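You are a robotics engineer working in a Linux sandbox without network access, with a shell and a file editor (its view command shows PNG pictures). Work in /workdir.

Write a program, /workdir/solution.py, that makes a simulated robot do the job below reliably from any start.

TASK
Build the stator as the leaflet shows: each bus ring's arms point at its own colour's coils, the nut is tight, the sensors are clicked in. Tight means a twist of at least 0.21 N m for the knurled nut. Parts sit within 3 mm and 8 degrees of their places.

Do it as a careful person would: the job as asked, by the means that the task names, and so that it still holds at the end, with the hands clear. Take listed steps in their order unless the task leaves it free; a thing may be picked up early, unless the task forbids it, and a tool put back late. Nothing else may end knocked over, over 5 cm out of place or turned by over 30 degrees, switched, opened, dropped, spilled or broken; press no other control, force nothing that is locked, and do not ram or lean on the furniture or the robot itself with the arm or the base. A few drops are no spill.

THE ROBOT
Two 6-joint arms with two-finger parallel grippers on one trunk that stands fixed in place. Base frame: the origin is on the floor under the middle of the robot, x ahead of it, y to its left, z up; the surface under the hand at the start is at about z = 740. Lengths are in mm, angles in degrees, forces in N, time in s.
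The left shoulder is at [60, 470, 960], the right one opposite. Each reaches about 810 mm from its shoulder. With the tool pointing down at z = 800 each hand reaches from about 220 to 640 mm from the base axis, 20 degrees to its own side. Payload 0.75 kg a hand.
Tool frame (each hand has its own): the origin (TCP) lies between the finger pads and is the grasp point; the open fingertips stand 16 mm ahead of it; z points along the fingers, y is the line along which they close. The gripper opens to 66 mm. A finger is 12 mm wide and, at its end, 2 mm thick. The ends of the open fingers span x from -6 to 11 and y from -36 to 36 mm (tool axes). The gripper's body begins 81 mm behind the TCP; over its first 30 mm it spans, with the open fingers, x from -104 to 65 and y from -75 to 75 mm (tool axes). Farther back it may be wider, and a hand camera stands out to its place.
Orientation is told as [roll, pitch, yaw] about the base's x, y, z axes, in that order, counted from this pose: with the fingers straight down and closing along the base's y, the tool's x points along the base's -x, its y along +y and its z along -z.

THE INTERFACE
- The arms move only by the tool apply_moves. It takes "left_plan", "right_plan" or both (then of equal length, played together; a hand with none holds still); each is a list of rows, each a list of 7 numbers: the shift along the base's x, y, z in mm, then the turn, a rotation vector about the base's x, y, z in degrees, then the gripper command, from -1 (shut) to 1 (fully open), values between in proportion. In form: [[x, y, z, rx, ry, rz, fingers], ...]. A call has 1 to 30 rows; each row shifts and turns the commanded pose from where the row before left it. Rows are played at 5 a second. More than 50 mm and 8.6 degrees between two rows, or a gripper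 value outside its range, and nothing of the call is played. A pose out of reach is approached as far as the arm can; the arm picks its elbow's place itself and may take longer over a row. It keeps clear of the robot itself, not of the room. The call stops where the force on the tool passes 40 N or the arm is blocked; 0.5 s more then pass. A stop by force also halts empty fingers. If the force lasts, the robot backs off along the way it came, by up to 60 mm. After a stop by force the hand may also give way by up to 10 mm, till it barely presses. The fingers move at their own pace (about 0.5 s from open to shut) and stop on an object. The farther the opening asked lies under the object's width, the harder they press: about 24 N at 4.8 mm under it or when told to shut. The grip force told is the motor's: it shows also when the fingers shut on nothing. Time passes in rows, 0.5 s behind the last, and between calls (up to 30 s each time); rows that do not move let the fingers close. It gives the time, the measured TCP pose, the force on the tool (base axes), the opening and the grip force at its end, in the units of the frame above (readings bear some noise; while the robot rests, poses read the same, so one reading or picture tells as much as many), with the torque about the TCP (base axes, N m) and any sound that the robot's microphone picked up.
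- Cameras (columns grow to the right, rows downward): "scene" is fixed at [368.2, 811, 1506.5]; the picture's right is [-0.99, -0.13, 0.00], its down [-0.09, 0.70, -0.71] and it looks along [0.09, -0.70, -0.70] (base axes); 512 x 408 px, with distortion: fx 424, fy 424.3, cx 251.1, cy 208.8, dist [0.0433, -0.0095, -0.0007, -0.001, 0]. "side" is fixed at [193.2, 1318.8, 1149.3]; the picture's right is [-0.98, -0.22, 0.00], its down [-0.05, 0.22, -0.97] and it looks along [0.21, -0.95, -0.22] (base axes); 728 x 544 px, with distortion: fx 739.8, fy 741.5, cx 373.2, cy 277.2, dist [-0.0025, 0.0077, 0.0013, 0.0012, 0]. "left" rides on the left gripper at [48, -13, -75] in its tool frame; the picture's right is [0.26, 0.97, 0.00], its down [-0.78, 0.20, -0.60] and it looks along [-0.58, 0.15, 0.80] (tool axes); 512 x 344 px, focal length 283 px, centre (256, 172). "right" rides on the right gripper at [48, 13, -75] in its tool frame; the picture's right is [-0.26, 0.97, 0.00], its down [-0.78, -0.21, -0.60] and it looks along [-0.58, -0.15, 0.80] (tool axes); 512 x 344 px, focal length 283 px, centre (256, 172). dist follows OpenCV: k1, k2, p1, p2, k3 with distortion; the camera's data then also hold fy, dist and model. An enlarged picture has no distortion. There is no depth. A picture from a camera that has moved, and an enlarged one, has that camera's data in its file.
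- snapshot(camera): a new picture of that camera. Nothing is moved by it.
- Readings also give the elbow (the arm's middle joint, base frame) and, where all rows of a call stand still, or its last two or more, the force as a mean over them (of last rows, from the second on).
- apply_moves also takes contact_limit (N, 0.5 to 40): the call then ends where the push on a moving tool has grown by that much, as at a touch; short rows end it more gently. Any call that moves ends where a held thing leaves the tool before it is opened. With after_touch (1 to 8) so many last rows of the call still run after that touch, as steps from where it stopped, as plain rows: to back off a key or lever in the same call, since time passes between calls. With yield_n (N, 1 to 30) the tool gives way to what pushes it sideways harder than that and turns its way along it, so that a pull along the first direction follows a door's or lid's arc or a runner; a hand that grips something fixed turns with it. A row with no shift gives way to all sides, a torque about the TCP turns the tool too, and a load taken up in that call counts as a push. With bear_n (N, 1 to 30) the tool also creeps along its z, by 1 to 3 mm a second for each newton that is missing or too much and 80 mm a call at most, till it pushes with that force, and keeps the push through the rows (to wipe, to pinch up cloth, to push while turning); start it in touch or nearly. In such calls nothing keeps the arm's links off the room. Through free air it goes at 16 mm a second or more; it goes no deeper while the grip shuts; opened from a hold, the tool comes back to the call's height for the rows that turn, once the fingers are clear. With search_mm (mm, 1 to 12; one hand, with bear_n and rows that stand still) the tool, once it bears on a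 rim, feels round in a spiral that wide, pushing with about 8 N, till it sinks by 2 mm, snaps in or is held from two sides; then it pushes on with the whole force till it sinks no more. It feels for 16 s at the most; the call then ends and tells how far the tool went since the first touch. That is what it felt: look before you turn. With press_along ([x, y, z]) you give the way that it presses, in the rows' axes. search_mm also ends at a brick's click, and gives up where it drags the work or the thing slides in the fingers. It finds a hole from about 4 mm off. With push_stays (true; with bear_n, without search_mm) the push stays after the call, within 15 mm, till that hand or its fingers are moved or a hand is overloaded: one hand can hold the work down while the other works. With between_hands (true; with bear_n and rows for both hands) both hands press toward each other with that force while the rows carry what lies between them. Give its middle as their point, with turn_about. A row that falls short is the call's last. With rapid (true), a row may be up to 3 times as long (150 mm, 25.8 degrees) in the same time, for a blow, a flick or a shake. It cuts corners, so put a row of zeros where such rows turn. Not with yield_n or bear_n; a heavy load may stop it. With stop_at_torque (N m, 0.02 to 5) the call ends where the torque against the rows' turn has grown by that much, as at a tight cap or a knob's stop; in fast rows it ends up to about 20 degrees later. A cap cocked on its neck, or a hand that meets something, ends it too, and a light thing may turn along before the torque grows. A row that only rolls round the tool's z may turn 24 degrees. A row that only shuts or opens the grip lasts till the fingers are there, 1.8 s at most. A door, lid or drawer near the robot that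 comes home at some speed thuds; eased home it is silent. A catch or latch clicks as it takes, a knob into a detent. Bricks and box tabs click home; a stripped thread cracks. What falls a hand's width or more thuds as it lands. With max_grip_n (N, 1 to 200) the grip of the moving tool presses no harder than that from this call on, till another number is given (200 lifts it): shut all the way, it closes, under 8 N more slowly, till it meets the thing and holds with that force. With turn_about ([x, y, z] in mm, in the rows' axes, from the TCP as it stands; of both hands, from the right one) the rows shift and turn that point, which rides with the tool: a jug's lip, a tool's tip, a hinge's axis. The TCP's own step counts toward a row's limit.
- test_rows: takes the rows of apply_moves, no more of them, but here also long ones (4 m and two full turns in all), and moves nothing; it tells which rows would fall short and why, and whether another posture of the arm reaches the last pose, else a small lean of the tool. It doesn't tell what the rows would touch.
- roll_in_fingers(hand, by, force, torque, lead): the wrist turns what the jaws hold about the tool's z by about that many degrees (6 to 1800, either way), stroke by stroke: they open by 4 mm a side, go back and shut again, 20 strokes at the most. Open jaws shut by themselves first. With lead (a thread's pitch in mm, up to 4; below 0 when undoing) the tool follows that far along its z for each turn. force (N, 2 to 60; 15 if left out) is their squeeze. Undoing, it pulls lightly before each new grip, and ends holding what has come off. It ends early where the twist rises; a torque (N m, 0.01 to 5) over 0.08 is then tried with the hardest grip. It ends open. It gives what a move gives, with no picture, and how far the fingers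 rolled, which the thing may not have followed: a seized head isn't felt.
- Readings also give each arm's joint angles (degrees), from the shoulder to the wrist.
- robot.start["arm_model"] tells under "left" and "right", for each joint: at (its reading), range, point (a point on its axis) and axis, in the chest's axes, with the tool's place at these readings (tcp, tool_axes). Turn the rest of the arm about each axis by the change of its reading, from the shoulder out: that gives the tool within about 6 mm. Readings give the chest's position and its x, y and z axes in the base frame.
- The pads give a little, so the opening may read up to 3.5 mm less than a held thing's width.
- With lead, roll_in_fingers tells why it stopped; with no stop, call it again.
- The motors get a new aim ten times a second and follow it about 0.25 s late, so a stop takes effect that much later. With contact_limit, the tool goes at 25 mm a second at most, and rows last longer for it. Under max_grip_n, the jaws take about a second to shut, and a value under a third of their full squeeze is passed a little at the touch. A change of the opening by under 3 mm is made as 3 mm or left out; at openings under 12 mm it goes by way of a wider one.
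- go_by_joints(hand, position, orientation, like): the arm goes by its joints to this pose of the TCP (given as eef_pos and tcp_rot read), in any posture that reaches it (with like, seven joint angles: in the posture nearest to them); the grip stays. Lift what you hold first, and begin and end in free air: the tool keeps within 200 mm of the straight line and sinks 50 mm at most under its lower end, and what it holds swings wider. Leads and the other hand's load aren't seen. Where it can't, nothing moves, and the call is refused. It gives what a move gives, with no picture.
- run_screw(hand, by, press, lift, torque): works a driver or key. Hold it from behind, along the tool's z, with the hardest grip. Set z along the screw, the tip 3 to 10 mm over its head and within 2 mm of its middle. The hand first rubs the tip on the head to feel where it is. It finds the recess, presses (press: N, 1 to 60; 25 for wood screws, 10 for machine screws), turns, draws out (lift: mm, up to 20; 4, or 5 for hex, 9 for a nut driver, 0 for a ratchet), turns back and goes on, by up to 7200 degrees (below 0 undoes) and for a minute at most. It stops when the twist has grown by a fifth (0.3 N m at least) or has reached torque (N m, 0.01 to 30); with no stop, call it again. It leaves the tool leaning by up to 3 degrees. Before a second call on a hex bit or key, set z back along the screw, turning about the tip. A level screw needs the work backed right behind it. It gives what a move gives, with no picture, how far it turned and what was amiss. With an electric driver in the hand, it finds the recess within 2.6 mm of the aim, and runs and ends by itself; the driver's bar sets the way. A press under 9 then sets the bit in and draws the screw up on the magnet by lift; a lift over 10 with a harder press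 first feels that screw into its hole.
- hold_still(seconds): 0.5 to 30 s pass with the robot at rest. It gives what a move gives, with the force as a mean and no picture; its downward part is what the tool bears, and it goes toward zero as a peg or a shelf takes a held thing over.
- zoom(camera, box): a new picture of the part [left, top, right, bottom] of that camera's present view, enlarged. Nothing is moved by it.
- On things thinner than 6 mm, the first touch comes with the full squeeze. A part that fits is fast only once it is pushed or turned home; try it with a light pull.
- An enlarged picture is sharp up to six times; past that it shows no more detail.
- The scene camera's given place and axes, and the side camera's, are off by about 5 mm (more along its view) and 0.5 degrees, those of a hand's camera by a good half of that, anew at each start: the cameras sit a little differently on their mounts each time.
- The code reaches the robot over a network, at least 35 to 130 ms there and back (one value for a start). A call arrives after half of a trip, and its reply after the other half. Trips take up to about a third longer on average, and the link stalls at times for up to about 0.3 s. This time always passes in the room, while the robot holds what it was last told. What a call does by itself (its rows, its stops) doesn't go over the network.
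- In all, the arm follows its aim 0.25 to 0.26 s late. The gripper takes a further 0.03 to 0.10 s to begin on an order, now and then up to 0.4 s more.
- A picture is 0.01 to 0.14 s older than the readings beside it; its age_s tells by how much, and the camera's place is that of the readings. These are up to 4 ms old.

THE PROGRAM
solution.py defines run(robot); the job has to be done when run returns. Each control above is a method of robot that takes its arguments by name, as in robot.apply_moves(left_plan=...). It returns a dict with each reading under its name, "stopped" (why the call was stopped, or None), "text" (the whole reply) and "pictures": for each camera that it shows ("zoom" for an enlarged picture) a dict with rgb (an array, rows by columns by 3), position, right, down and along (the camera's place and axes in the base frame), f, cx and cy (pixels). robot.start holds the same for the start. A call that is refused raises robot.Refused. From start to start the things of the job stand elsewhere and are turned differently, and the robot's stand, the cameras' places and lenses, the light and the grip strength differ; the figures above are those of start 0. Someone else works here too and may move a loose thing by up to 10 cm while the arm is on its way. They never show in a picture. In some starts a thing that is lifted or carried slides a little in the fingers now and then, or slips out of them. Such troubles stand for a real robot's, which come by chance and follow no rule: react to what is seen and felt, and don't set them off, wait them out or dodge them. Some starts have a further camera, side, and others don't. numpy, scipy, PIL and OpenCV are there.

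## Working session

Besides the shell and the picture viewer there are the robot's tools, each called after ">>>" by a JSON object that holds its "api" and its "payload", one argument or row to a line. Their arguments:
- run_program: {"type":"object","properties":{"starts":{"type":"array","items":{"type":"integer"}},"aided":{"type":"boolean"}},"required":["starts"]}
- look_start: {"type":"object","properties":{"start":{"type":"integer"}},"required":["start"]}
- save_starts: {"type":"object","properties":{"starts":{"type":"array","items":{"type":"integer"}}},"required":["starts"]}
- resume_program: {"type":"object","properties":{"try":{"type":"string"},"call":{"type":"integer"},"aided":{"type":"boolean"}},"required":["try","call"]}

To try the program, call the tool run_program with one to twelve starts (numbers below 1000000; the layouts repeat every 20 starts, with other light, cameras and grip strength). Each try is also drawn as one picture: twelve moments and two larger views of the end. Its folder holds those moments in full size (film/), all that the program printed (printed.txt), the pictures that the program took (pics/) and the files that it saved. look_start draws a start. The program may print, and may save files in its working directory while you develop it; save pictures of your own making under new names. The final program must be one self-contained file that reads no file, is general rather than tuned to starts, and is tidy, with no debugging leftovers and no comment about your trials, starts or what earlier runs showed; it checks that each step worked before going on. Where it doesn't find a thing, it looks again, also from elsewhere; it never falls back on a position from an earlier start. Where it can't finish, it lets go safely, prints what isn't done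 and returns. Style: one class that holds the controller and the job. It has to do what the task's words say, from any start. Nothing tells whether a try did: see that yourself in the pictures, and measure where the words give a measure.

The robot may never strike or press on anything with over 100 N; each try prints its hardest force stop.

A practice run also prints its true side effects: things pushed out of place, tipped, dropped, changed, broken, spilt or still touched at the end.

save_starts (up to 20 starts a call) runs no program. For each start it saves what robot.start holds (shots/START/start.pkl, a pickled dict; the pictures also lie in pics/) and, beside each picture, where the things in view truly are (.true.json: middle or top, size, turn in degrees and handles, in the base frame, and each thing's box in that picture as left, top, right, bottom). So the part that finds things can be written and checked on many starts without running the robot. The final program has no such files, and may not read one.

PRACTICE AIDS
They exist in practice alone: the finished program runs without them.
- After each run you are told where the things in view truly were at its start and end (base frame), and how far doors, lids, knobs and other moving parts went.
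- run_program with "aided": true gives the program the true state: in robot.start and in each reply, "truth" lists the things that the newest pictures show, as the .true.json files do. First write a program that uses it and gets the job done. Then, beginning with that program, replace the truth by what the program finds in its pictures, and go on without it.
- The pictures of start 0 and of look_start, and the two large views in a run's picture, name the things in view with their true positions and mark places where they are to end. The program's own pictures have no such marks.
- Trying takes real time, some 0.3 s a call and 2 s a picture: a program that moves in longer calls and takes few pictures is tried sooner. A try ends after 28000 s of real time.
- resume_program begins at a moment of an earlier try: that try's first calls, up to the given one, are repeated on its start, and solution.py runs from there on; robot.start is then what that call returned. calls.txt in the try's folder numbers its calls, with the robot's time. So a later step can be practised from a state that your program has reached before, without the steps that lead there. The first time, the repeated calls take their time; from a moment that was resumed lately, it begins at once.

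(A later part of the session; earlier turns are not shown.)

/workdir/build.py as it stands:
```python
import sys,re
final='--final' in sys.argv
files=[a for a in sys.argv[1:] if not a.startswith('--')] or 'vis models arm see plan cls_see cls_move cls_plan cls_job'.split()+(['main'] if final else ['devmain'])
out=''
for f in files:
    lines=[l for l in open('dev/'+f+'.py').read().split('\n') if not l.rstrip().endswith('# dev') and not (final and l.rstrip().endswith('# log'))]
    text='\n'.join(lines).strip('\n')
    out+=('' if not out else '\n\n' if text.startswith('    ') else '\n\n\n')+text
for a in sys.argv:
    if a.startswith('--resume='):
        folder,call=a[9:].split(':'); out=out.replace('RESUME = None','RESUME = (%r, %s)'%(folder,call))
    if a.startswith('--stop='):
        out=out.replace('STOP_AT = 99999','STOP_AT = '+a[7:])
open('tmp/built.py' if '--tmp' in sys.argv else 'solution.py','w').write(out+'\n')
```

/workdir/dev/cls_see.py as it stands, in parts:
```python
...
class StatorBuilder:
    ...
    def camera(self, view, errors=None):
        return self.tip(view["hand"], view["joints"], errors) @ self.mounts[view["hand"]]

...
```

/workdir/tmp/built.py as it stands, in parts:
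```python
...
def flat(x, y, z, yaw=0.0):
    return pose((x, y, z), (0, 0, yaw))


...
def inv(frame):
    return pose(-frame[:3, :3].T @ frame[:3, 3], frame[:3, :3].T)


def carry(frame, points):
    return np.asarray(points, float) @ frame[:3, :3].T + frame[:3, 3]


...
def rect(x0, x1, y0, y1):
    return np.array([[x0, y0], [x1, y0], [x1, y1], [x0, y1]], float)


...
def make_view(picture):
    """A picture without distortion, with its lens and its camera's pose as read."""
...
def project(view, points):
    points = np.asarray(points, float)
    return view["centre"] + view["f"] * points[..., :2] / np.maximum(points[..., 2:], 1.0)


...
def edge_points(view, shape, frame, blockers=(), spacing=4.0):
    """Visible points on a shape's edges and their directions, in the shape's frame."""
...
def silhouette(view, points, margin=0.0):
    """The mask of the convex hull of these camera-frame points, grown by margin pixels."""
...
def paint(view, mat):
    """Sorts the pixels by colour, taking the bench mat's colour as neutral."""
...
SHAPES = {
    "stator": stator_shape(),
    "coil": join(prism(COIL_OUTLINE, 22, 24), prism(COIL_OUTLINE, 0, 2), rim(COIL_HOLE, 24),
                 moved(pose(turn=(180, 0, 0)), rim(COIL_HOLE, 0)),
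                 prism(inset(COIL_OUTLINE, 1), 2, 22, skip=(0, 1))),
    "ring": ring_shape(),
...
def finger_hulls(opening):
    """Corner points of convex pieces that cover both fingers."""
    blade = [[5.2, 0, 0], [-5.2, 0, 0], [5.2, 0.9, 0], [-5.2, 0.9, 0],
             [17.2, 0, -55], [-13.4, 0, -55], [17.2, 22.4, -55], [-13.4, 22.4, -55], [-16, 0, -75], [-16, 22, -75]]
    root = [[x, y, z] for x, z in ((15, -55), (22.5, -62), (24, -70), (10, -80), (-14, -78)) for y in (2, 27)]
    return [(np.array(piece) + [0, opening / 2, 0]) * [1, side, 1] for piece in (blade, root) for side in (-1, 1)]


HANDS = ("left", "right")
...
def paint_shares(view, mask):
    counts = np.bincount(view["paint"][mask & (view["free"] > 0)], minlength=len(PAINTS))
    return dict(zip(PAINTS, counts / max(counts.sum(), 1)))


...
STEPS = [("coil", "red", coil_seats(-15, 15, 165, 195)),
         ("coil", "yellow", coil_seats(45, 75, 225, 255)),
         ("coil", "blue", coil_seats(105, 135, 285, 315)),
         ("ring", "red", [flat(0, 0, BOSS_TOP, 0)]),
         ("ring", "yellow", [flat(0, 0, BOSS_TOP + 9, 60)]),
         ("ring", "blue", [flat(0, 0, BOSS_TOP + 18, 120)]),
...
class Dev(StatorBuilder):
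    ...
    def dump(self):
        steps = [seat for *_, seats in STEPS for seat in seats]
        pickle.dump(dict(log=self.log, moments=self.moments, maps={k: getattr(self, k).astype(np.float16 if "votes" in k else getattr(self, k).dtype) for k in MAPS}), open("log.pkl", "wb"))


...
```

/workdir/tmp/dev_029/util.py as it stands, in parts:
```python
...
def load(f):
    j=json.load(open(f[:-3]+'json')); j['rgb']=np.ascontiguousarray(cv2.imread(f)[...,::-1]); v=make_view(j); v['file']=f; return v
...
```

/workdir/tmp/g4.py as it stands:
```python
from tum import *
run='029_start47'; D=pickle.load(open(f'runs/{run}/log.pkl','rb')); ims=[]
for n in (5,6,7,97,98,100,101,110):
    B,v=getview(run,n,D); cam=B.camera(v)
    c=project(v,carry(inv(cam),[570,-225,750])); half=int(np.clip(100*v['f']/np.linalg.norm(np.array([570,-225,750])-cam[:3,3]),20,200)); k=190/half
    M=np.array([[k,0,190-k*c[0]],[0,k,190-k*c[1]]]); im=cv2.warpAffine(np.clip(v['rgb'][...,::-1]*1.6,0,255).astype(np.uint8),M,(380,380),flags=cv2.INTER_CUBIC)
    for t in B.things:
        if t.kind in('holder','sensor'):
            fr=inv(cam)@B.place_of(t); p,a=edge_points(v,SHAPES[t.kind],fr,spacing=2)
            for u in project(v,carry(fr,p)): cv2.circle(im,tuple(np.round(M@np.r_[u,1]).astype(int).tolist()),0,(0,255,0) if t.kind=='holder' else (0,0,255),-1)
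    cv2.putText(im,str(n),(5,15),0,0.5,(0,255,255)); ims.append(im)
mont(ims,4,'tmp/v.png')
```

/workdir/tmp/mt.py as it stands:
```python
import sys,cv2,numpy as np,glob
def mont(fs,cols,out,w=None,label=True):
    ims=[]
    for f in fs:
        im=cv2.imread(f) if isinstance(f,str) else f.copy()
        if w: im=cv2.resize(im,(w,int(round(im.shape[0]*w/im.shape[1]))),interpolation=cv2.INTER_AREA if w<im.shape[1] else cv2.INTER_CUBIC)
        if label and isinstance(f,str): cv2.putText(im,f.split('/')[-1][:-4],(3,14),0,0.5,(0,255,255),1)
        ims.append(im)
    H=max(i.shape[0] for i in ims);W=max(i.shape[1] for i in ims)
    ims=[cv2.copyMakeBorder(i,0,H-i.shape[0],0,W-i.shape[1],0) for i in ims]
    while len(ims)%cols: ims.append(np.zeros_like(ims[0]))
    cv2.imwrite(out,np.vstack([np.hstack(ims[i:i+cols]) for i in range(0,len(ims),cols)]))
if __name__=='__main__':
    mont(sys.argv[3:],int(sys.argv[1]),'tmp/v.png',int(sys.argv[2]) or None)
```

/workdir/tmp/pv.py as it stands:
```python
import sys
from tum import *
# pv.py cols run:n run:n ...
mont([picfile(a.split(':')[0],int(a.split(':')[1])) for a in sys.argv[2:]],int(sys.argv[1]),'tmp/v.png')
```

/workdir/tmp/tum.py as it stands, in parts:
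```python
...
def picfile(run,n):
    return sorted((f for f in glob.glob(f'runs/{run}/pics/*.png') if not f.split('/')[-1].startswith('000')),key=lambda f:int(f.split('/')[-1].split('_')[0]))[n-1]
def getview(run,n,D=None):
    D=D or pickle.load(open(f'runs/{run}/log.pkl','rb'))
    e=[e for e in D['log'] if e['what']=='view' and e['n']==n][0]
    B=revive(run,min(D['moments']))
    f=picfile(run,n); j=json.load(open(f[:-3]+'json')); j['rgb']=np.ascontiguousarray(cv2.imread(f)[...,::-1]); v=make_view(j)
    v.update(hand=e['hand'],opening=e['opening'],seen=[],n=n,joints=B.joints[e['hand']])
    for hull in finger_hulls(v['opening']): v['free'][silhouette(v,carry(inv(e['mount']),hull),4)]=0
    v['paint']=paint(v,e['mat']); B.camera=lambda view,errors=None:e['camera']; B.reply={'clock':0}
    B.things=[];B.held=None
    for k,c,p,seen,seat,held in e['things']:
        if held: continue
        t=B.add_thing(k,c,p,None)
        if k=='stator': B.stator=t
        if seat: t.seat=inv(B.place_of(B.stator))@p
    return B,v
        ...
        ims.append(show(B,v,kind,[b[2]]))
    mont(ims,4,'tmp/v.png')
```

```bash
cd /workdir; python3 build.py --tmp; cat tmp/mapv.py | head -20; cat > tmp/g5.py <<'EOF'
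from tum import *
run='029_start51'; D=pickle.load(open(f'runs/{run}/log.pkl','rb')); ims=[]
for n in (2,72,73,74,75,76):
    B,v=getview(run,n,D); cam=B.camera(v)
    e=[e for e in D['log'] if e['what']=='view' and e['n']==n][0]
    im=cv2.resize(np.clip(v['rgb'][...,::-1]*1.2,0,255).astype(np.uint8),None,fx=1,fy=1)
    for k,c,p,*_ in e['things']:
        if k=='ring' and c=='red':
            fr=inv(cam)@p; pts,a=edge_points(v,SHAPES[k],fr,spacing=3)
            for u in project(v,carry(fr,pts)): cv2.circle(im,tuple(np.round(u).astype(int).tolist()),0,(0,255,0),-1)
    cv2.putText(im,str(n),(5,15),0,0.5,(0,255,255)); ims.append(im)
mont(ims,3,'tmp/v.png')
EOF
python3 tmp/g5.py
```

```text
import sys; sys.path.insert(0,'/workdir'); sys.path.insert(0,'/workdir/tmp')
from built import *
COL={'red':(0,0,255),'yellow':(0,220,255),'blue':(255,80,0),None:(255,255,255)}
def px(p): return (int(round((760-p[1])/CELL*1.2)) ,int(round((860-p[0])/CELL*1.2)))
def mapimg(B,extra=()):
    im=np.zeros((int(740/2*1.2),int(1400/2*1.2),3),np.uint8)
    v,u=np.mgrid[:im.shape[0],:im.shape[1]]
    P=np.dstack([860-v*CELL/1.2,760-u*CELL/1.2]); c=cells(P)
    H=B.heights()
    im[B.bench[c]]=(70,90,70); h=H[c]; im[h>0]=np.clip(90+h[h>0,None]*1.2,0,255)
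    for t in B.things:
        pl=B.place_of(t); pts=carry(pl,CORNERS[t.kind])
        cv2.polylines(im,[cv2.convexHull(np.array([px(p) for p in pts]))],True,COL[t.colour],1)
        cv2.putText(im,str((t.number-48)//3),px(pl[:3,3]+[20,0,0]),0,0.35,(255,255,255))
    for h in HANDS:
        for r in (590,690): cv2.circle(im,px(B.arms[h][0]),int(r/2*1.2),(120,120,0),1)
    for pts,col in extra:
        for p in pts: cv2.circle(im,px(p),1,col,-1)
    return im
```

View /workdir/tmp/v.png

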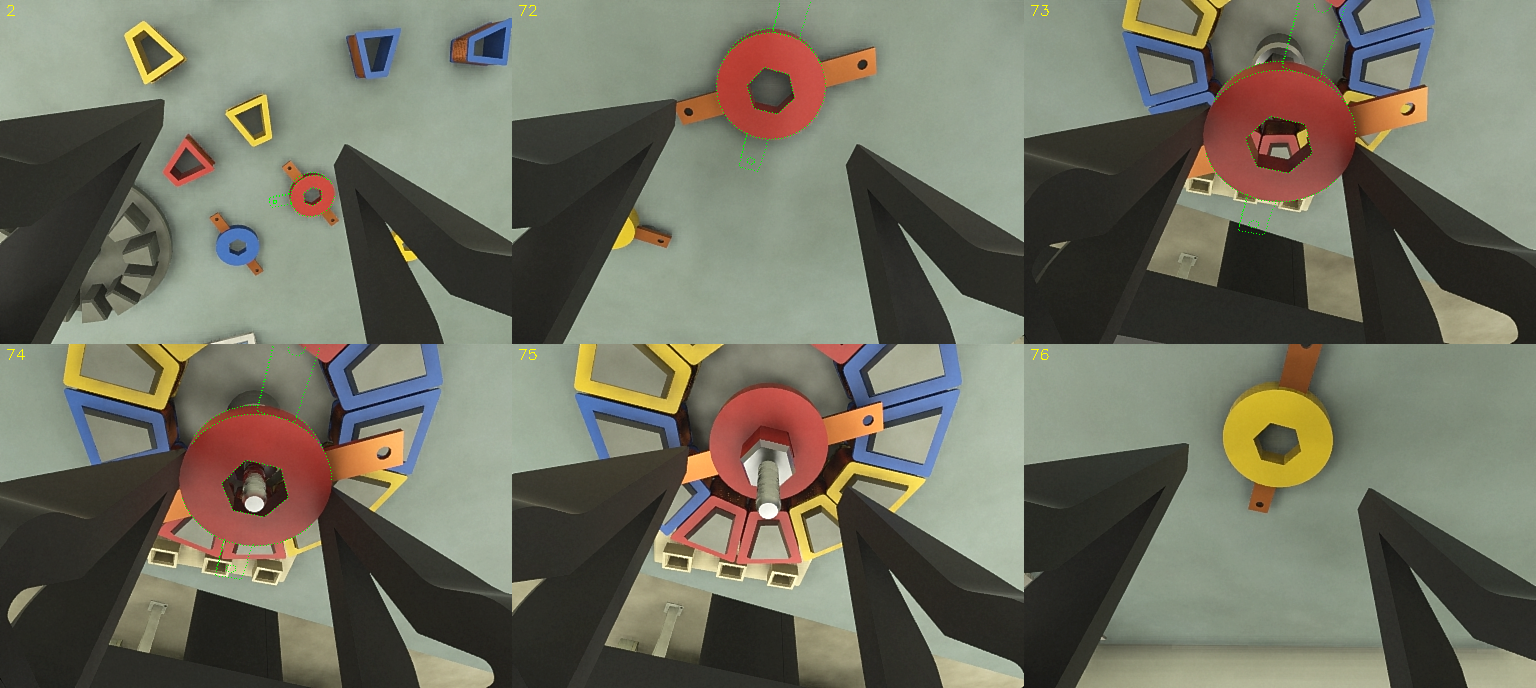

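```bash
cd /workdir; cat > tmp/arms.py <<'EOF'
from tum import *
import re,collections
ARMS=[np.c_[rect(29,49,-4.5,4.5)*side,np.full(4,5.7)] for side in (1,-1)]
def share(v,fr):
    if carry(fr,np.vstack(ARMS))[:,2].min()<15: return None,0
    m=np.any([silhouette(v,carry(fr,a)) for a in ARMS],0)
    return paint_shares(v,m),(m&(v['free']>0)).sum()
rows=[]
for run in sorted(glob.glob('runs/029_*')+glob.glob('runs/025_*')):
    run=run[5:]; D=pickle.load(open(f'runs/{run}/log.pkl','rb')); txt=open(f'runs/{run}/out.txt').read()
    seated={int(n):c for n,c in re.findall(r'seated (\d+) (\w+) ring',txt)}
    for e in D['log']:
        if e['what']!='view': continue
        items=[('held' if held else 'loose',c,p) for k,c,p,seen,seat,held in e['things'] if k=='ring' and seen and not seat]
        if e['n'] in seated:
            c=seated[e['n']]; st=[p for k,_,p,*_ in e['things'] if k=='stator'][0]
            items.append(('seat',c,st@[s for k,cc,s in STEPS if (k,cc)==('ring',c)][0][0]))
        if not items: continue
        f=picfile(run,e['n']); j=json.load(open(f[:-3]+'json')); j['rgb']=np.ascontiguousarray(cv2.imread(f)[...,::-1]); v=make_view(j)
        for hull in finger_hulls(e['opening']): v['free'][silhouette(v,carry(inv(e['mount']),hull),4)]=0
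        v['paint']=paint(v,e['mat'])
        for how,c,p in items:
            fr=inv(e['camera'])@p; r=[share(v,fr@flat(0,0,0,a)) for a in (0,60,120)]
            rows.append((run,e['n'],how,c,np.linalg.norm(fr[:3,3]),r))
pickle.dump(rows,open('tmp/arms.pkl','wb'))
for how in ('loose','held','seat'):
    R=[r for r in rows if r[2]==how and r[5][0][1]>15]
    own=np.array([r[5][0][0]['copper'] for r in R]); warm=np.array([sum(r[5][0][0][k] for k in('copper','red','yellow')) for r in R])
    print(how,len(R),'copper pct',np.percentile(own,[0,1,5,25,50]).round(2).tolist(),'warm',np.percentile(warm,[0,1,5,25,50]).round(2).tolist())
    for r in sorted(R,key=lambda r:r[5][0][0]['copper'])[:12]:
        print('  ',r[:4],'%.0f'%r[4],r[5][0][1],{k:round(float(x),2) for k,x in r[5][0][0].items() if x>0.05},[round(float(s['copper']),2) if s else None for s,_ in r[5][1:]])
EOF
python3 tmp/arms.py
```

```text
loose 438 copper pct [0.0, 0.0, 0.01, 0.88, 0.96] warm [0.0, 0.0, 0.02, 0.94, 0.99]
   ('025_start28', 1, 'loose', 'blue') 458 47 {'other': 0.11, 'mat': 0.74, 'pale': 0.11} [0.3, 0.0]
   ('025_start28', 2, 'loose', 'blue') 363 254 {'other': 0.09, 'mat': 0.89} [0.26, 0.0]
   ('025_start28', 4, 'loose', 'blue') 347 478 {'mat': 0.95} [0.65, 0.0]
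   ('025_start28', 13, 'loose', 'blue') 305 263 {'other': 0.06, 'mat': 0.68, 'blue': 0.19, 'pale': 0.06} [0.53, 0.0]
   ('025_start28', 21, 'loose', 'blue') 256 188 {'pale': 0.98} [0.64, 0.0]
   ('025_start28', 29, 'loose', 'blue') 195 727 {'other': 0.67, 'pale': 0.32} [0.76, 0.0]
   ('025_start28', 37, 'loose', 'blue') 221 595 {'other': 0.94} [0.84, 0.0]
   ('025_start28', 38, 'loose', 'blue') 215 638 {'other': 0.94} [0.91, 0.0]
   ('025_start28', 53, 'loose', 'blue') 269 332 {'other': 0.06, 'mat': 0.88} [0.82, 0.0]
   ('025_start28', 54, 'loose', 'blue') 265 349 {'other': 0.08, 'mat': 0.86} [0.81, 0.0]
   ('025_start28', 72, 'loose', 'blue') 393 126 {'other': 0.08, 'mat': 0.87} [0.68, 0.0]
   ('025_start28', 99, 'loose', 'blue') 148 1054 {'mat': 0.98} [0.93, 0.0]
held 126 copper pct [0.0, 0.01, 0.88, 0.97, 0.98] warm [0.0, 0.07, 0.89, 0.98, 0.99]
   ('025_start28', 100, 'held', 'blue') 110 2074 {'other': 0.77, 'dark': 0.19} [0.94, 0.0]
   ('029_start51', 73, 'held', 'red') 106 2804 {'other': 0.54, 'mat': 0.27, 'dark': 0.13} [0.02, 0.94]
   ('029_start51', 74, 'held', 'red') 106 2777 {'other': 0.54, 'mat': 0.15, 'red': 0.12, 'dark': 0.12} [0.06, 0.95]
   ('029_start41', 63, 'held', 'red') 106 2589 {'copper': 0.7, 'pale': 0.26} [0.02, 0.01]
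   ('029_start41', 64, 'held', 'red') 106 2590 {'copper': 0.73, 'pale': 0.23} [0.03, 0.01]
   ('029_start40', 68, 'held', 'yellow') 108 2748 {'copper': 0.81, 'pale': 0.11, 'dark': 0.08} [0.0, 0.0]
   ('029_start54', 70, 'held', 'red') 105 3039 {'other': 0.09, 'copper': 0.88} [0.0, 0.0]
   ('029_start54', 16, 'held', 'blue') 105 3052 {'copper': 0.89} [0.0, 0.0]
   ('025_start38', 56, 'held', 'red') 101 3475 {'mat': 0.05, 'copper': 0.89} [0.0, 0.0]
   ('029_start51', 77, 'held', 'yellow') 106 2923 {'copper': 0.9, 'dark': 0.08} [0.0, 0.0]
   ('025_start33', 67, 'held', 'blue') 106 3170 {'copper': 0.9} [0.04, 0.17]
   ('029_start54', 80, 'held', 'blue') 104 3034 {'copper': 0.9} [0.0, 0.0]
seat 55 copper pct [0.02, 0.34, 0.68, 0.96, 0.97] warm [0.33, 0.52, 0.84, 0.98, 0.98]
   ('029_start51', 75, 'seat', 'red') 136 1507 {'other': 0.51, 'mat': 0.07, 'red': 0.31, 'dark': 0.08} [0.08, 0.95]
   ('025_start28', 87, 'seat', 'red') 136 1997 {'other': 0.05, 'red': 0.31, 'copper': 0.62} [0.1, 0.07]
   ('029_start41', 65, 'seat', 'red') 140 1357 {'copper': 0.67, 'pale': 0.27} [0.07, 0.1]
   ('029_start59', 75, 'seat', 'yellow') 128 1293 {'copper': 0.68, 'pale': 0.31} [0.03, 0.75]
   ('025_start33', 60, 'seat', 'red') 139 1433 {'copper': 0.89, 'pale': 0.08} [0.03, 0.06]
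   ('029_start55', 65, 'seat', 'red') 134 1034 {'copper': 0.91} [0.11, 0.1]
   ('025_start33', 68, 'seat', 'blue') 136 1655 {'copper': 0.95} [0.46, 0.82]
   ('029_start42', 77, 'seat', 'blue') 138 962 {'copper': 0.95} [0.63, 0.75]
   ('029_start44', 60, 'seat', 'red') 141 1077 {'copper': 0.95} [0.07, 0.06]
   ('029_start54', 84, 'seat', 'blue') 135 1464 {'copper': 0.95} [0.58, 0.74]
   ('029_start55', 75, 'seat', 'blue') 133 1052 {'copper': 0.95} [0.56, 0.74]
   ('029_start44', 68, 'seat', 'blue') 141 1180 {'copper': 0.95} [0.58, 0.74]
```

```bash
cd /workdir; sed -n 497,600p runs/029_start47/out.txt | cut -c1-200; python3 tmp/g4.py
```

```text
 983.2     discover 96 [421. 517.] sensor dark -0.49 sensor dark -0.56 tumbled [427. 543. 743.] up [-0.  -0.4  0.9]
 983.2 call 626
 983.2 HOP sensor#23 [ 560. -225.  743.] right cost 1.20 grasp 5 15.8 29.8 tilt 0 -> (array([340., -40., 740.]), 'up 1.0')
 997.4     pocket 97 0 1.00 {'dark': 1.0}
 997.4     discover 97 [ 261. -123.] sensor dark 0.66
 997.4   view 97 right tip [ 562.4 -226.6  811.1] seen 2 missing []
 997.4     discover 97 [ 560. -225.] sensor dark -0.16 sensor dark 0.22 tumbled [ 546. -217.  747.] up [ 0.4 -0.2  0.9]
1007.0     discover 98 [ 597. -219.] sensor dark 0.27 sensor dark 0.38 tumbled [ 591. -224.  772.] up [ 0.5 -0.2 -0.8]
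1007.0     pocket 98 0 0.90 {'dark': 0.96}
1007.0     pocket 98 36 0.87 {'other': 0.68, 'pale': 0.23, 'dark': 0.09}
1007.0   view 98 right tip [ 422.9 -260.9  941.4] seen 3 missing []
1007.0 call 631
1007.0 HOP sensor#24 [ 249. -116.  745.] right cost 4.03 grasp 84 33.9 47.9 tilt 20 -> (array([ 303., -120.,  745.]), 'up 0.0')
1020.7     sight 99 sensor#24 0.17 73 [ 0.5 -5.1  3.6 -7.1 -0.1  0.2] 6
1020.7   view 99 right tip [ 260.  -133.7  785.6] seen 0 missing []
1020.7     discover 99 [ 246. -132.] sensor dark -0.24 sensor dark -0.14 tumbled [ 246. -111.  774.] up [-0.1  0.  -1. ]
1028.7     discover 100 [ 602. -217.] sensor dark 0.06 sensor dark 0.46 tumbled [ 552. -225.  800.] up [ 0.7 -0.2 -0.7]
1028.7     pocket 100 0 0.68 {'mat': 1.0}
1028.7   view 100 right tip [ 299.7 -230.1  940.3] seen 5 missing []
1028.7 call 635
1035.5   view 101 right tip [ 563.  -225.7  843.9] seen 1 missing [('sensor', None)]
1035.5     discover 101 [ 565. -223.] sensor dark 0.11 sensor dark 0.16 tumbled [ 551. -205.  753.] up [0.3 0.6 0.7]
1035.5 call 637
1035.5 HOP sensor#26 [ 560. -224.  743.] right cost 1.20 grasp 16 15.8 29.8 tilt 0 -> (array([340., -40., 740.]), 'up 1.0')
1047.0     pocket 102 0 1.00 {'dark': 1.0}
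1047.0   view 102 right tip [ 559.9 -224.3  809.2] seen 2 missing [('sensor', None)]
1047.0     discover 102 [ 560. -224.] sensor dark -0.27 sensor dark 0.19 tumbled [ 548. -231.  752.] up [ 1.  -0.1  0.1]
1052.4     discover 103 [ 597. -219.] sensor dark 0.27 sensor dark 0.34 tumbled [ 591. -224.  773.] up [ 0.5 -0.2 -0.8]
1052.4     discover 103 [ 779. -348.] sensor dark 0.18 sensor dark 0.19 tumbled [ 788. -354.  744.] up [0.3 0.3 0.9]
1052.4     pocket 103 0 0.89 {'mat': 0.13, 'dark': 0.87}
1052.4     pocket 103 36 0.87 {'other': 0.7, 'pale': 0.24, 'dark': 0.07}
1052.4   view 103 right tip [ 421.1 -258.8  940.3] seen 3 missing []
1052.4 call 641
1061.8     pocket 104 0 1.00 {'dark': 1.0}
1061.8   view 104 right tip [ 583.8 -224.4  815.8] seen 1 missing [('sensor', None)]
1061.8     discover 104 [ 600. -223.] sensor dark 0.22 sensor dark 0.47 tumbled [ 607. -223.  775.] up [-0.  -0.1 -1. ]
1061.8     sight 104 sensor#30 0.59 46 [ 0.  -0.   0.4  0.1  0.2 -0.1] 0
1061.8 call 643
1061.8 HOP sensor#29 [ 560. -224.  743.] right cost 1.19 grasp 16 15.8 29.8 tilt 0 -> (array([340., -40., 740.]), 'up 1.0')
1073.7     pocket 105 0 1.00 {'dark': 1.0}
1073.7     sight 105 sensor#30 0.38 50 [-13.5   0.1   0.9   1.   -9.8  -2.4] 13
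1073.7   view 105 right tip [ 560.3 -225.3  811.8] seen 2 missing []
1073.7     discover 105 [ 560. -224.] sensor dark -0.23 sensor dark 0.21 tumbled [ 549. -231.  751.] up [ 1.  -0.2  0.1]
1079.5     discover 106 [ 786. -346.] sensor dark 0.16 sensor None -0.08 tumbled [ 776. -379.  756.] up [ 0.9 -0.2 -0.3]
1079.5     pocket 106 0 0.93 {'dark': 0.98}
1079.5     pocket 106 36 0.87 {'other': 0.74, 'pale': 0.22}
1079.5   view 106 right tip [ 425.7 -258.6  943. ] seen 4 missing []
1079.5 call 647
1079.5 HOP sensor#31 [ 560. -224.  743.] right cost 1.19 grasp 16 15.8 29.8 tilt 0 -> (array([340., -40., 740.]), 'up 1.0')
1086.1     pocket 107 0 1.00 {'dark': 1.0}
1086.1     sight 107 sensor#30 0.39 49 [ 7.8 -4.6  6.  -5.4 -1.6  2.1] 7
1086.1   view 107 right tip [ 562.  -225.2  810.5] seen 3 missing []
1086.1     discover 107 [ 560. -224.] sensor dark -0.11 sensor dark 0.14 tumbled [ 547. -233.  760.] up [ 1.   0.2 -0. ]
1091.8     discover 108 [ 774. -346.] sensor dark 0.14 sensor None -0.07 tumbled [ 782. -344.  772.] up [ 0.3  0.6 -0.8]
1091.8     discover 108 [ 595. -227.] sensor dark 0.27 sensor dark 0.36 tumbled [ 577. -213.  746.] up [ 0.8 -0.3  0.5]
1091.8     pocket 108 0 0.90 {'mat': 0.09, 'dark': 0.91}
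1091.8     pocket 108 36 0.87 {'other': 0.67, 'pale': 0.24, 'dark': 0.09}
1091.8   view 108 right tip [ 423.2 -259.9  938.5] seen 5 missing []
1091.8 call 651
1098.6     sight 109 sensor#33 0.32 100 [ 0.1 -0.6 -0.3  0.   0.6 -1.9] 2
1098.6     discover 109 [ 594. -221.] sensor dark 0.45
1098.6     sight 109 sensor#34 0.59 90 [ 1.9  0.9  0.3  0.1 -0.7  0.3] 9
1098.6   view 109 right tip [ 585.8 -232.4  807.5] seen 1 missing []
1098.6     discover 109 [ 594. -218.] sensor dark 0.45 sensor dark 0.39 tumbled [ 581. -212.  745.] up [ 1.  -0.   0.1]
1098.6 call 653
1098.6 HOP sensor#35 [ 581. -211.  745.] right cost 3.25 grasp 48 15.8 29.8 tilt 10 -> (array([ 535., -148.,  745.]), 'up 0.0')
1114.4     sight 110 holder#16 0.52 255 [-0.2  0.3  0.2  0.4  1.1 -0.3] 5
1114.4     pocket 110 0 1.00 {'dark': 1.0}
1114.4     sight 110 sensor#33 0.27 76 [-0.8  0.2 -2.  -0.6  1.   1.3] 15
1114.4     sight 110 sensor#35 0.36 105 [ 0.  -1.6 -0.8 -0.2 -0.6 -0.8] 6
1114.4   view 110 right tip [ 599.  -217.8  784.2] seen 2 missing []
1114.4     discover 110 [ 598. -216.] sensor dark 0.29 sensor dark 0.31 tumbled [ 596. -214.  773.] up [ 0.5  0.1 -0.9]
1121.1     discover 111 [ 779. -347.] sensor dark 0.16 sensor None -0.08 tumbled [ 769. -381.  753.] up [ 1.   0.  -0.2]
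1121.1     pocket 111 0 0.89 {'mat': 0.07, 'dark': 0.93}
1121.1   view 111 right tip [ 421.8 -261.2  940.2] seen 3 missing [('sensor', None)]
1125.9     discover 112 [ 238. -175.] sensor dark -0.01 sensor dark 0.09 tumbled [ 225. -188.  764.] up [ 0.7 -0.6 -0.5]
1125.9     discover 112 [747. -62.] sensor None 0.00 sensor dark 0.13 tumbled [766. -52. 758.] up [ 0.4 -0.9 -0.2]
1125.9     discover 112 [748. -32.] sensor None 0.00 sensor dark 0.17 tumbled [761. -51. 766.] up [-0.   0.8 -0.6]
1125.9   view 112 right tip [ 424.  -259.3  940.5] seen 4 missing [('sensor', None)]
1133.0     discover 113 [ 876. -243.] sensor dark 0.11 sensor dark 0.29 tumbled [ 898. -232.  759.] up [ 0.3  0.9 -0.3]
1133.0     pocket 113 0 1.00 {'dark': 1.0}
1133.0     discover 113 [ 596. -220.] sensor dark 0.51
1133.0   view 113 right tip [ 530.7 -344.3  938.3] seen 4 missing []
1133.0 call 661
1133.0 HOP sensor#33 [ 560. -224.  743.] right cost 1.19 grasp 5 15.8 29.8 tilt 0 -> (array([340., -40., 740.]), 'up 1.0')
1141.4     pocket 114 0 1.00 {'dark': 1.0}
1141.4     discover 114 [ 259. -125.] sensor dark 0.59
1141.4   view 114 right tip [ 559.8 -226.9  809.4] seen 2 missing []
1141.4     discover 114 [ 560. -224.] sensor dark -0.11 sensor dark 0.14 tumbled [ 547. -217.  751.] up [ 0.4 -0.2  0.9]
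1151.0     discover 115 [ 775. -347.] sensor dark 0.12 sensor dark 0.05 tumbled [ 789. -353.  744.] up [0.4 0.3 0.9]
1151.0     pocket 115 -36 0.83 {'other': 0.73, 'pale': 0.23}
1151.0     pocket 115 0 0.89 {'mat': 0.09, 'dark': 0.91}
1151.0     pocket 115 36 0.87 {'other': 0.7, 'pale': 0.23, 'dark': 0.07}
1151.0   view 115 right tip [ 421.4 -260.6  942.6] seen 4 missing []
1151.0 call 665
1151.0 HOP sensor#39 [ 560. -224.  743.] right cost 1.19 grasp 16 15.8 29.8 tilt 0 -> (array([340., -40., 740.]), 'up 1.0')
1164.3     pocket 116 0 1.00 {'dark': 1.0}
1164.3   view 116 right tip [ 562.2 -224.3  810.5] seen 1 missing []
1164.3     discover 116 [ 560. -224.] sensor dark -0.14 sensor dark 0.23 tumbled [ 551. -211.  742.] up [0.2 0.2 1. ]
1169.8     discover 117 [ 773. -347.] sensor dark 0.20 sensor None -0.08 tumbled [ 765. -380.  756.] up [ 0.9 -0.2 -0.3]
1169.8     pocket 117 0 0.89 {'mat': 0.13, 'dark': 0.87}
1169.8     pocket 117 36 0.87 {'other': 0.69, 'pale': 0.24, 'dark': 0.07}
1169.8   view 117 right tip [ 421.6 -261.1  939.7] seen 3 missing []
1169.8 call 669
```

View /workdir/tmp/v.png

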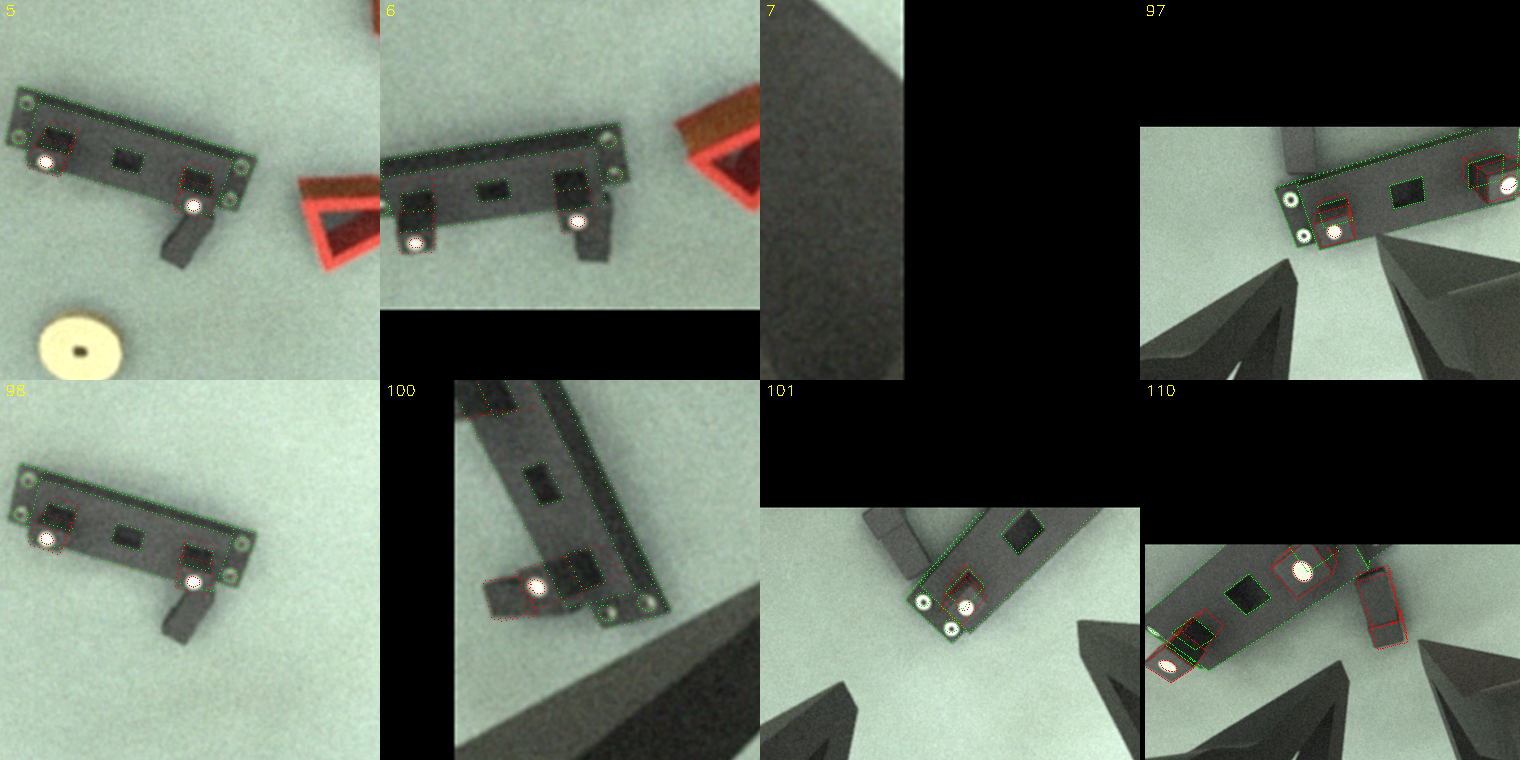

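```bash
cd /workdir; cat > tmp/sst.py <<'EOF'
from tum import *
import collections
for run in sorted(glob.glob('runs/029_*')+glob.glob('runs/025_*')):
    D=pickle.load(open(f'{run}/log.pkl','rb'))
    S=[e for e in D['log'] if e['what']=='sight' and e['kind']=='sensor']
    V={e['n']:e for e in D['log'] if e['what']=='view'}
    out=[]
    for hand in HANDS:
        m=[e['match'] for e in S if e['range']<175 and e['n'] in V and V[e['n']]['hand']==hand]
        mat=np.median([e['mat'] for e in V.values() if e['hand']==hand],0)
        out.append('%s mat %s %s'%(hand,mat.round(),np.round(sorted(m),2).tolist()[:9]))
    print(run[5:],*out)
    import re
    txt=open(run+'/out.txt').read()
    print('      grip',re.findall(r'grip \d+ sensor#\d+ (\S+)',txt),'seated',re.findall(r'seated \d+ sensor#\d+ (\S+)',txt))
EOF
python3 tmp/sst.py; python3 tmp/pv.py 3 029_start47:97 029_start47:99 029_start47:110 029_start47:104 029_start47:109 029_start47:113
```

```text
025_start26 left mat [107. 119. 114.] [] right mat [125. 141. 132.] [0.69]
      grip [] seated []
025_start28 left mat [126. 121.  99.] [0.78, 0.78, 0.81] right mat [128. 134. 116.] [0.55, 0.63, 0.64, 0.7, 0.72]
      grip ['0.69', '0.63', '0.66', '0.66', '0.59', '0.70', '0.64'] seated ['0.63', '0.67', '0.65']
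025_start29 left mat [146. 162. 148.] [0.76, 0.77, 0.78] right mat [144. 160. 143.] [0.62, 0.62, 0.63, 0.64, 0.75, 0.75, 0.77, 0.78]
      grip ['0.62', '0.70', '0.68', '0.73', '0.54', '0.67', '0.68', '0.71', '0.60', '0.62'] seated ['0.65', '0.71', '0.67', '0.66']
025_start33 left mat [149. 149. 126.] [0.59, 0.69, 0.69] right mat [151. 156. 134.] [0.24, 0.75, 0.79]
      grip ['0.66', '0.53', '0.86', '0.63', '0.55'] seated ['0.57', '0.59']
025_start37 left mat [159. 167. 154.] [0.06, 0.21, 0.25, 0.27, 0.29, 0.35, 0.63, 0.77] right mat [133. 149. 142.] [0.63, 0.64, 0.65, 0.67, 0.67, 0.67, 0.68, 0.68, 0.68]
      grip ['0.77', '0.56'] seated ['0.56']
025_start38 left mat [146. 146. 122.] [0.2, 0.72, 0.74, 0.8] right mat [106. 108.  91.] [0.52, 0.53, 0.57, 0.62, 0.7, 0.7, 0.74]
      grip ['0.54', '0.66', '0.65', '0.66', '0.65', '0.81', '0.80', '0.59'] seated ['0.66', '0.66', '0.66']
029_start40 left mat [146. 149. 137.] [0.69, 0.71, 0.72] right mat [154. 158. 142.] [0.63, 0.68, 0.69, 0.69]
      grip ['0.68', '0.53', '0.61', '0.57', '0.64', '0.65', '0.55'] seated ['0.54', '0.58', '0.53']
029_start41 left mat [151. 160. 143.] [0.69, 0.71, 0.72, 0.79, 0.79, 0.8] right mat [148. 154. 135.] [0.55, 0.63, 0.65, 0.65, 0.65, 0.66, 0.67, 0.73, 0.77]
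      grip ['0.76', '0.79', '0.67', '0.69', '0.80', '0.64', '0.66', '0.77', '0.62'] seated ['0.64', '0.63', '0.62']
029_start42 left mat [113. 122. 109.] [0.72, 0.72, 0.72] right mat [105. 117. 106.] [0.55, 0.59, 0.62, 0.69]
      grip ['0.58', '0.63', '0.62', '0.79', '0.54', '0.69', '0.55'] seated ['0.62', '0.61', '0.59']
029_start43 left mat [130. 144. 133.] [0.16, 0.77, 0.78, 0.79] right mat [129. 143. 129.] [0.61, 0.62, 0.69]
      grip ['0.60', '0.60', '0.71', '0.60', '0.71', '0.59'] seated ['0.66', '0.62', '0.65']
029_start44 left mat [135. 138. 119.] [0.71, 0.72, 0.75] right mat [105. 111.  99.] [0.6, 0.6, 0.61, 0.63, 0.72, 0.74]
      grip ['0.65', '0.57', '0.59', '0.64', '0.60', '0.65', '0.62', '0.60'] seated ['0.63', '0.63', '0.61']
029_start45 left mat [128. 136. 120.] [0.72, 0.73, 0.73] right mat [119. 126. 111.] [0.61, 0.63, 0.64, 0.65, 0.67]
      grip ['0.71', '0.80', '0.51', '0.69', '0.69', '0.55', '0.68', '0.50'] seated ['0.55', '0.58', '0.56']
029_start47 left mat [105. 118. 109.] [0.26] right mat [107. 119. 106.] [0.17, 0.27, 0.28, 0.29, 0.29, 0.29, 0.3, 0.3, 0.31]
      grip [] seated []
029_start50 left mat [128. 138. 123.] [0.77, 0.79, 0.79] right mat [127. 138. 125.] [0.13, 0.47, 0.49, 0.5, 0.51, 0.54, 0.57, 0.58, 0.59]
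      grip ['0.67', '0.62', '0.58', '0.53', '0.49', '0.79', '0.71', '0.61'] seated ['0.61', '0.61', '0.64']
029_start51 left mat [127. 137. 123.] [0.75, 0.77, 0.77] right mat [130. 143. 130.] [0.57, 0.58, 0.58, 0.63, 0.79]
      grip ['0.77', '0.72', '0.63', '0.68', '0.64', '0.74', '0.61'] seated ['0.66', '0.63', '0.67']
029_start54 left mat [130. 144. 131.] [0.69, 0.72, 0.73] right mat [120. 128. 113.] [0.44, 0.5, 0.54, 0.58, 0.59, 0.65]
      grip ['0.65', '0.61', '0.58', '0.71', '0.60', '0.66', '0.55'] seated ['0.58', '0.59', '0.60']
029_start55 left mat [145. 159. 143.] [0.77, 0.77, 0.79] right mat [139. 152. 136.] [0.29, 0.33, 0.33, 0.33, 0.33, 0.33, 0.33, 0.34, 0.34]
      grip ['0.55', '0.60', '0.56', '0.62', '0.70', '0.63'] seated ['0.67', '0.70', '0.62']
029_start59 left mat [148. 159. 145.] [0.2, 0.69, 0.72, 0.72] right mat [128. 132. 116.] [0.39, 0.59, 0.64, 0.66, 0.66, 0.67, 0.77, 0.78]
      grip ['0.79', '0.57', '0.65', '0.74', '0.61', '0.73', '0.81', '0.43'] seated ['0.63', '0.57', '0.62']
```

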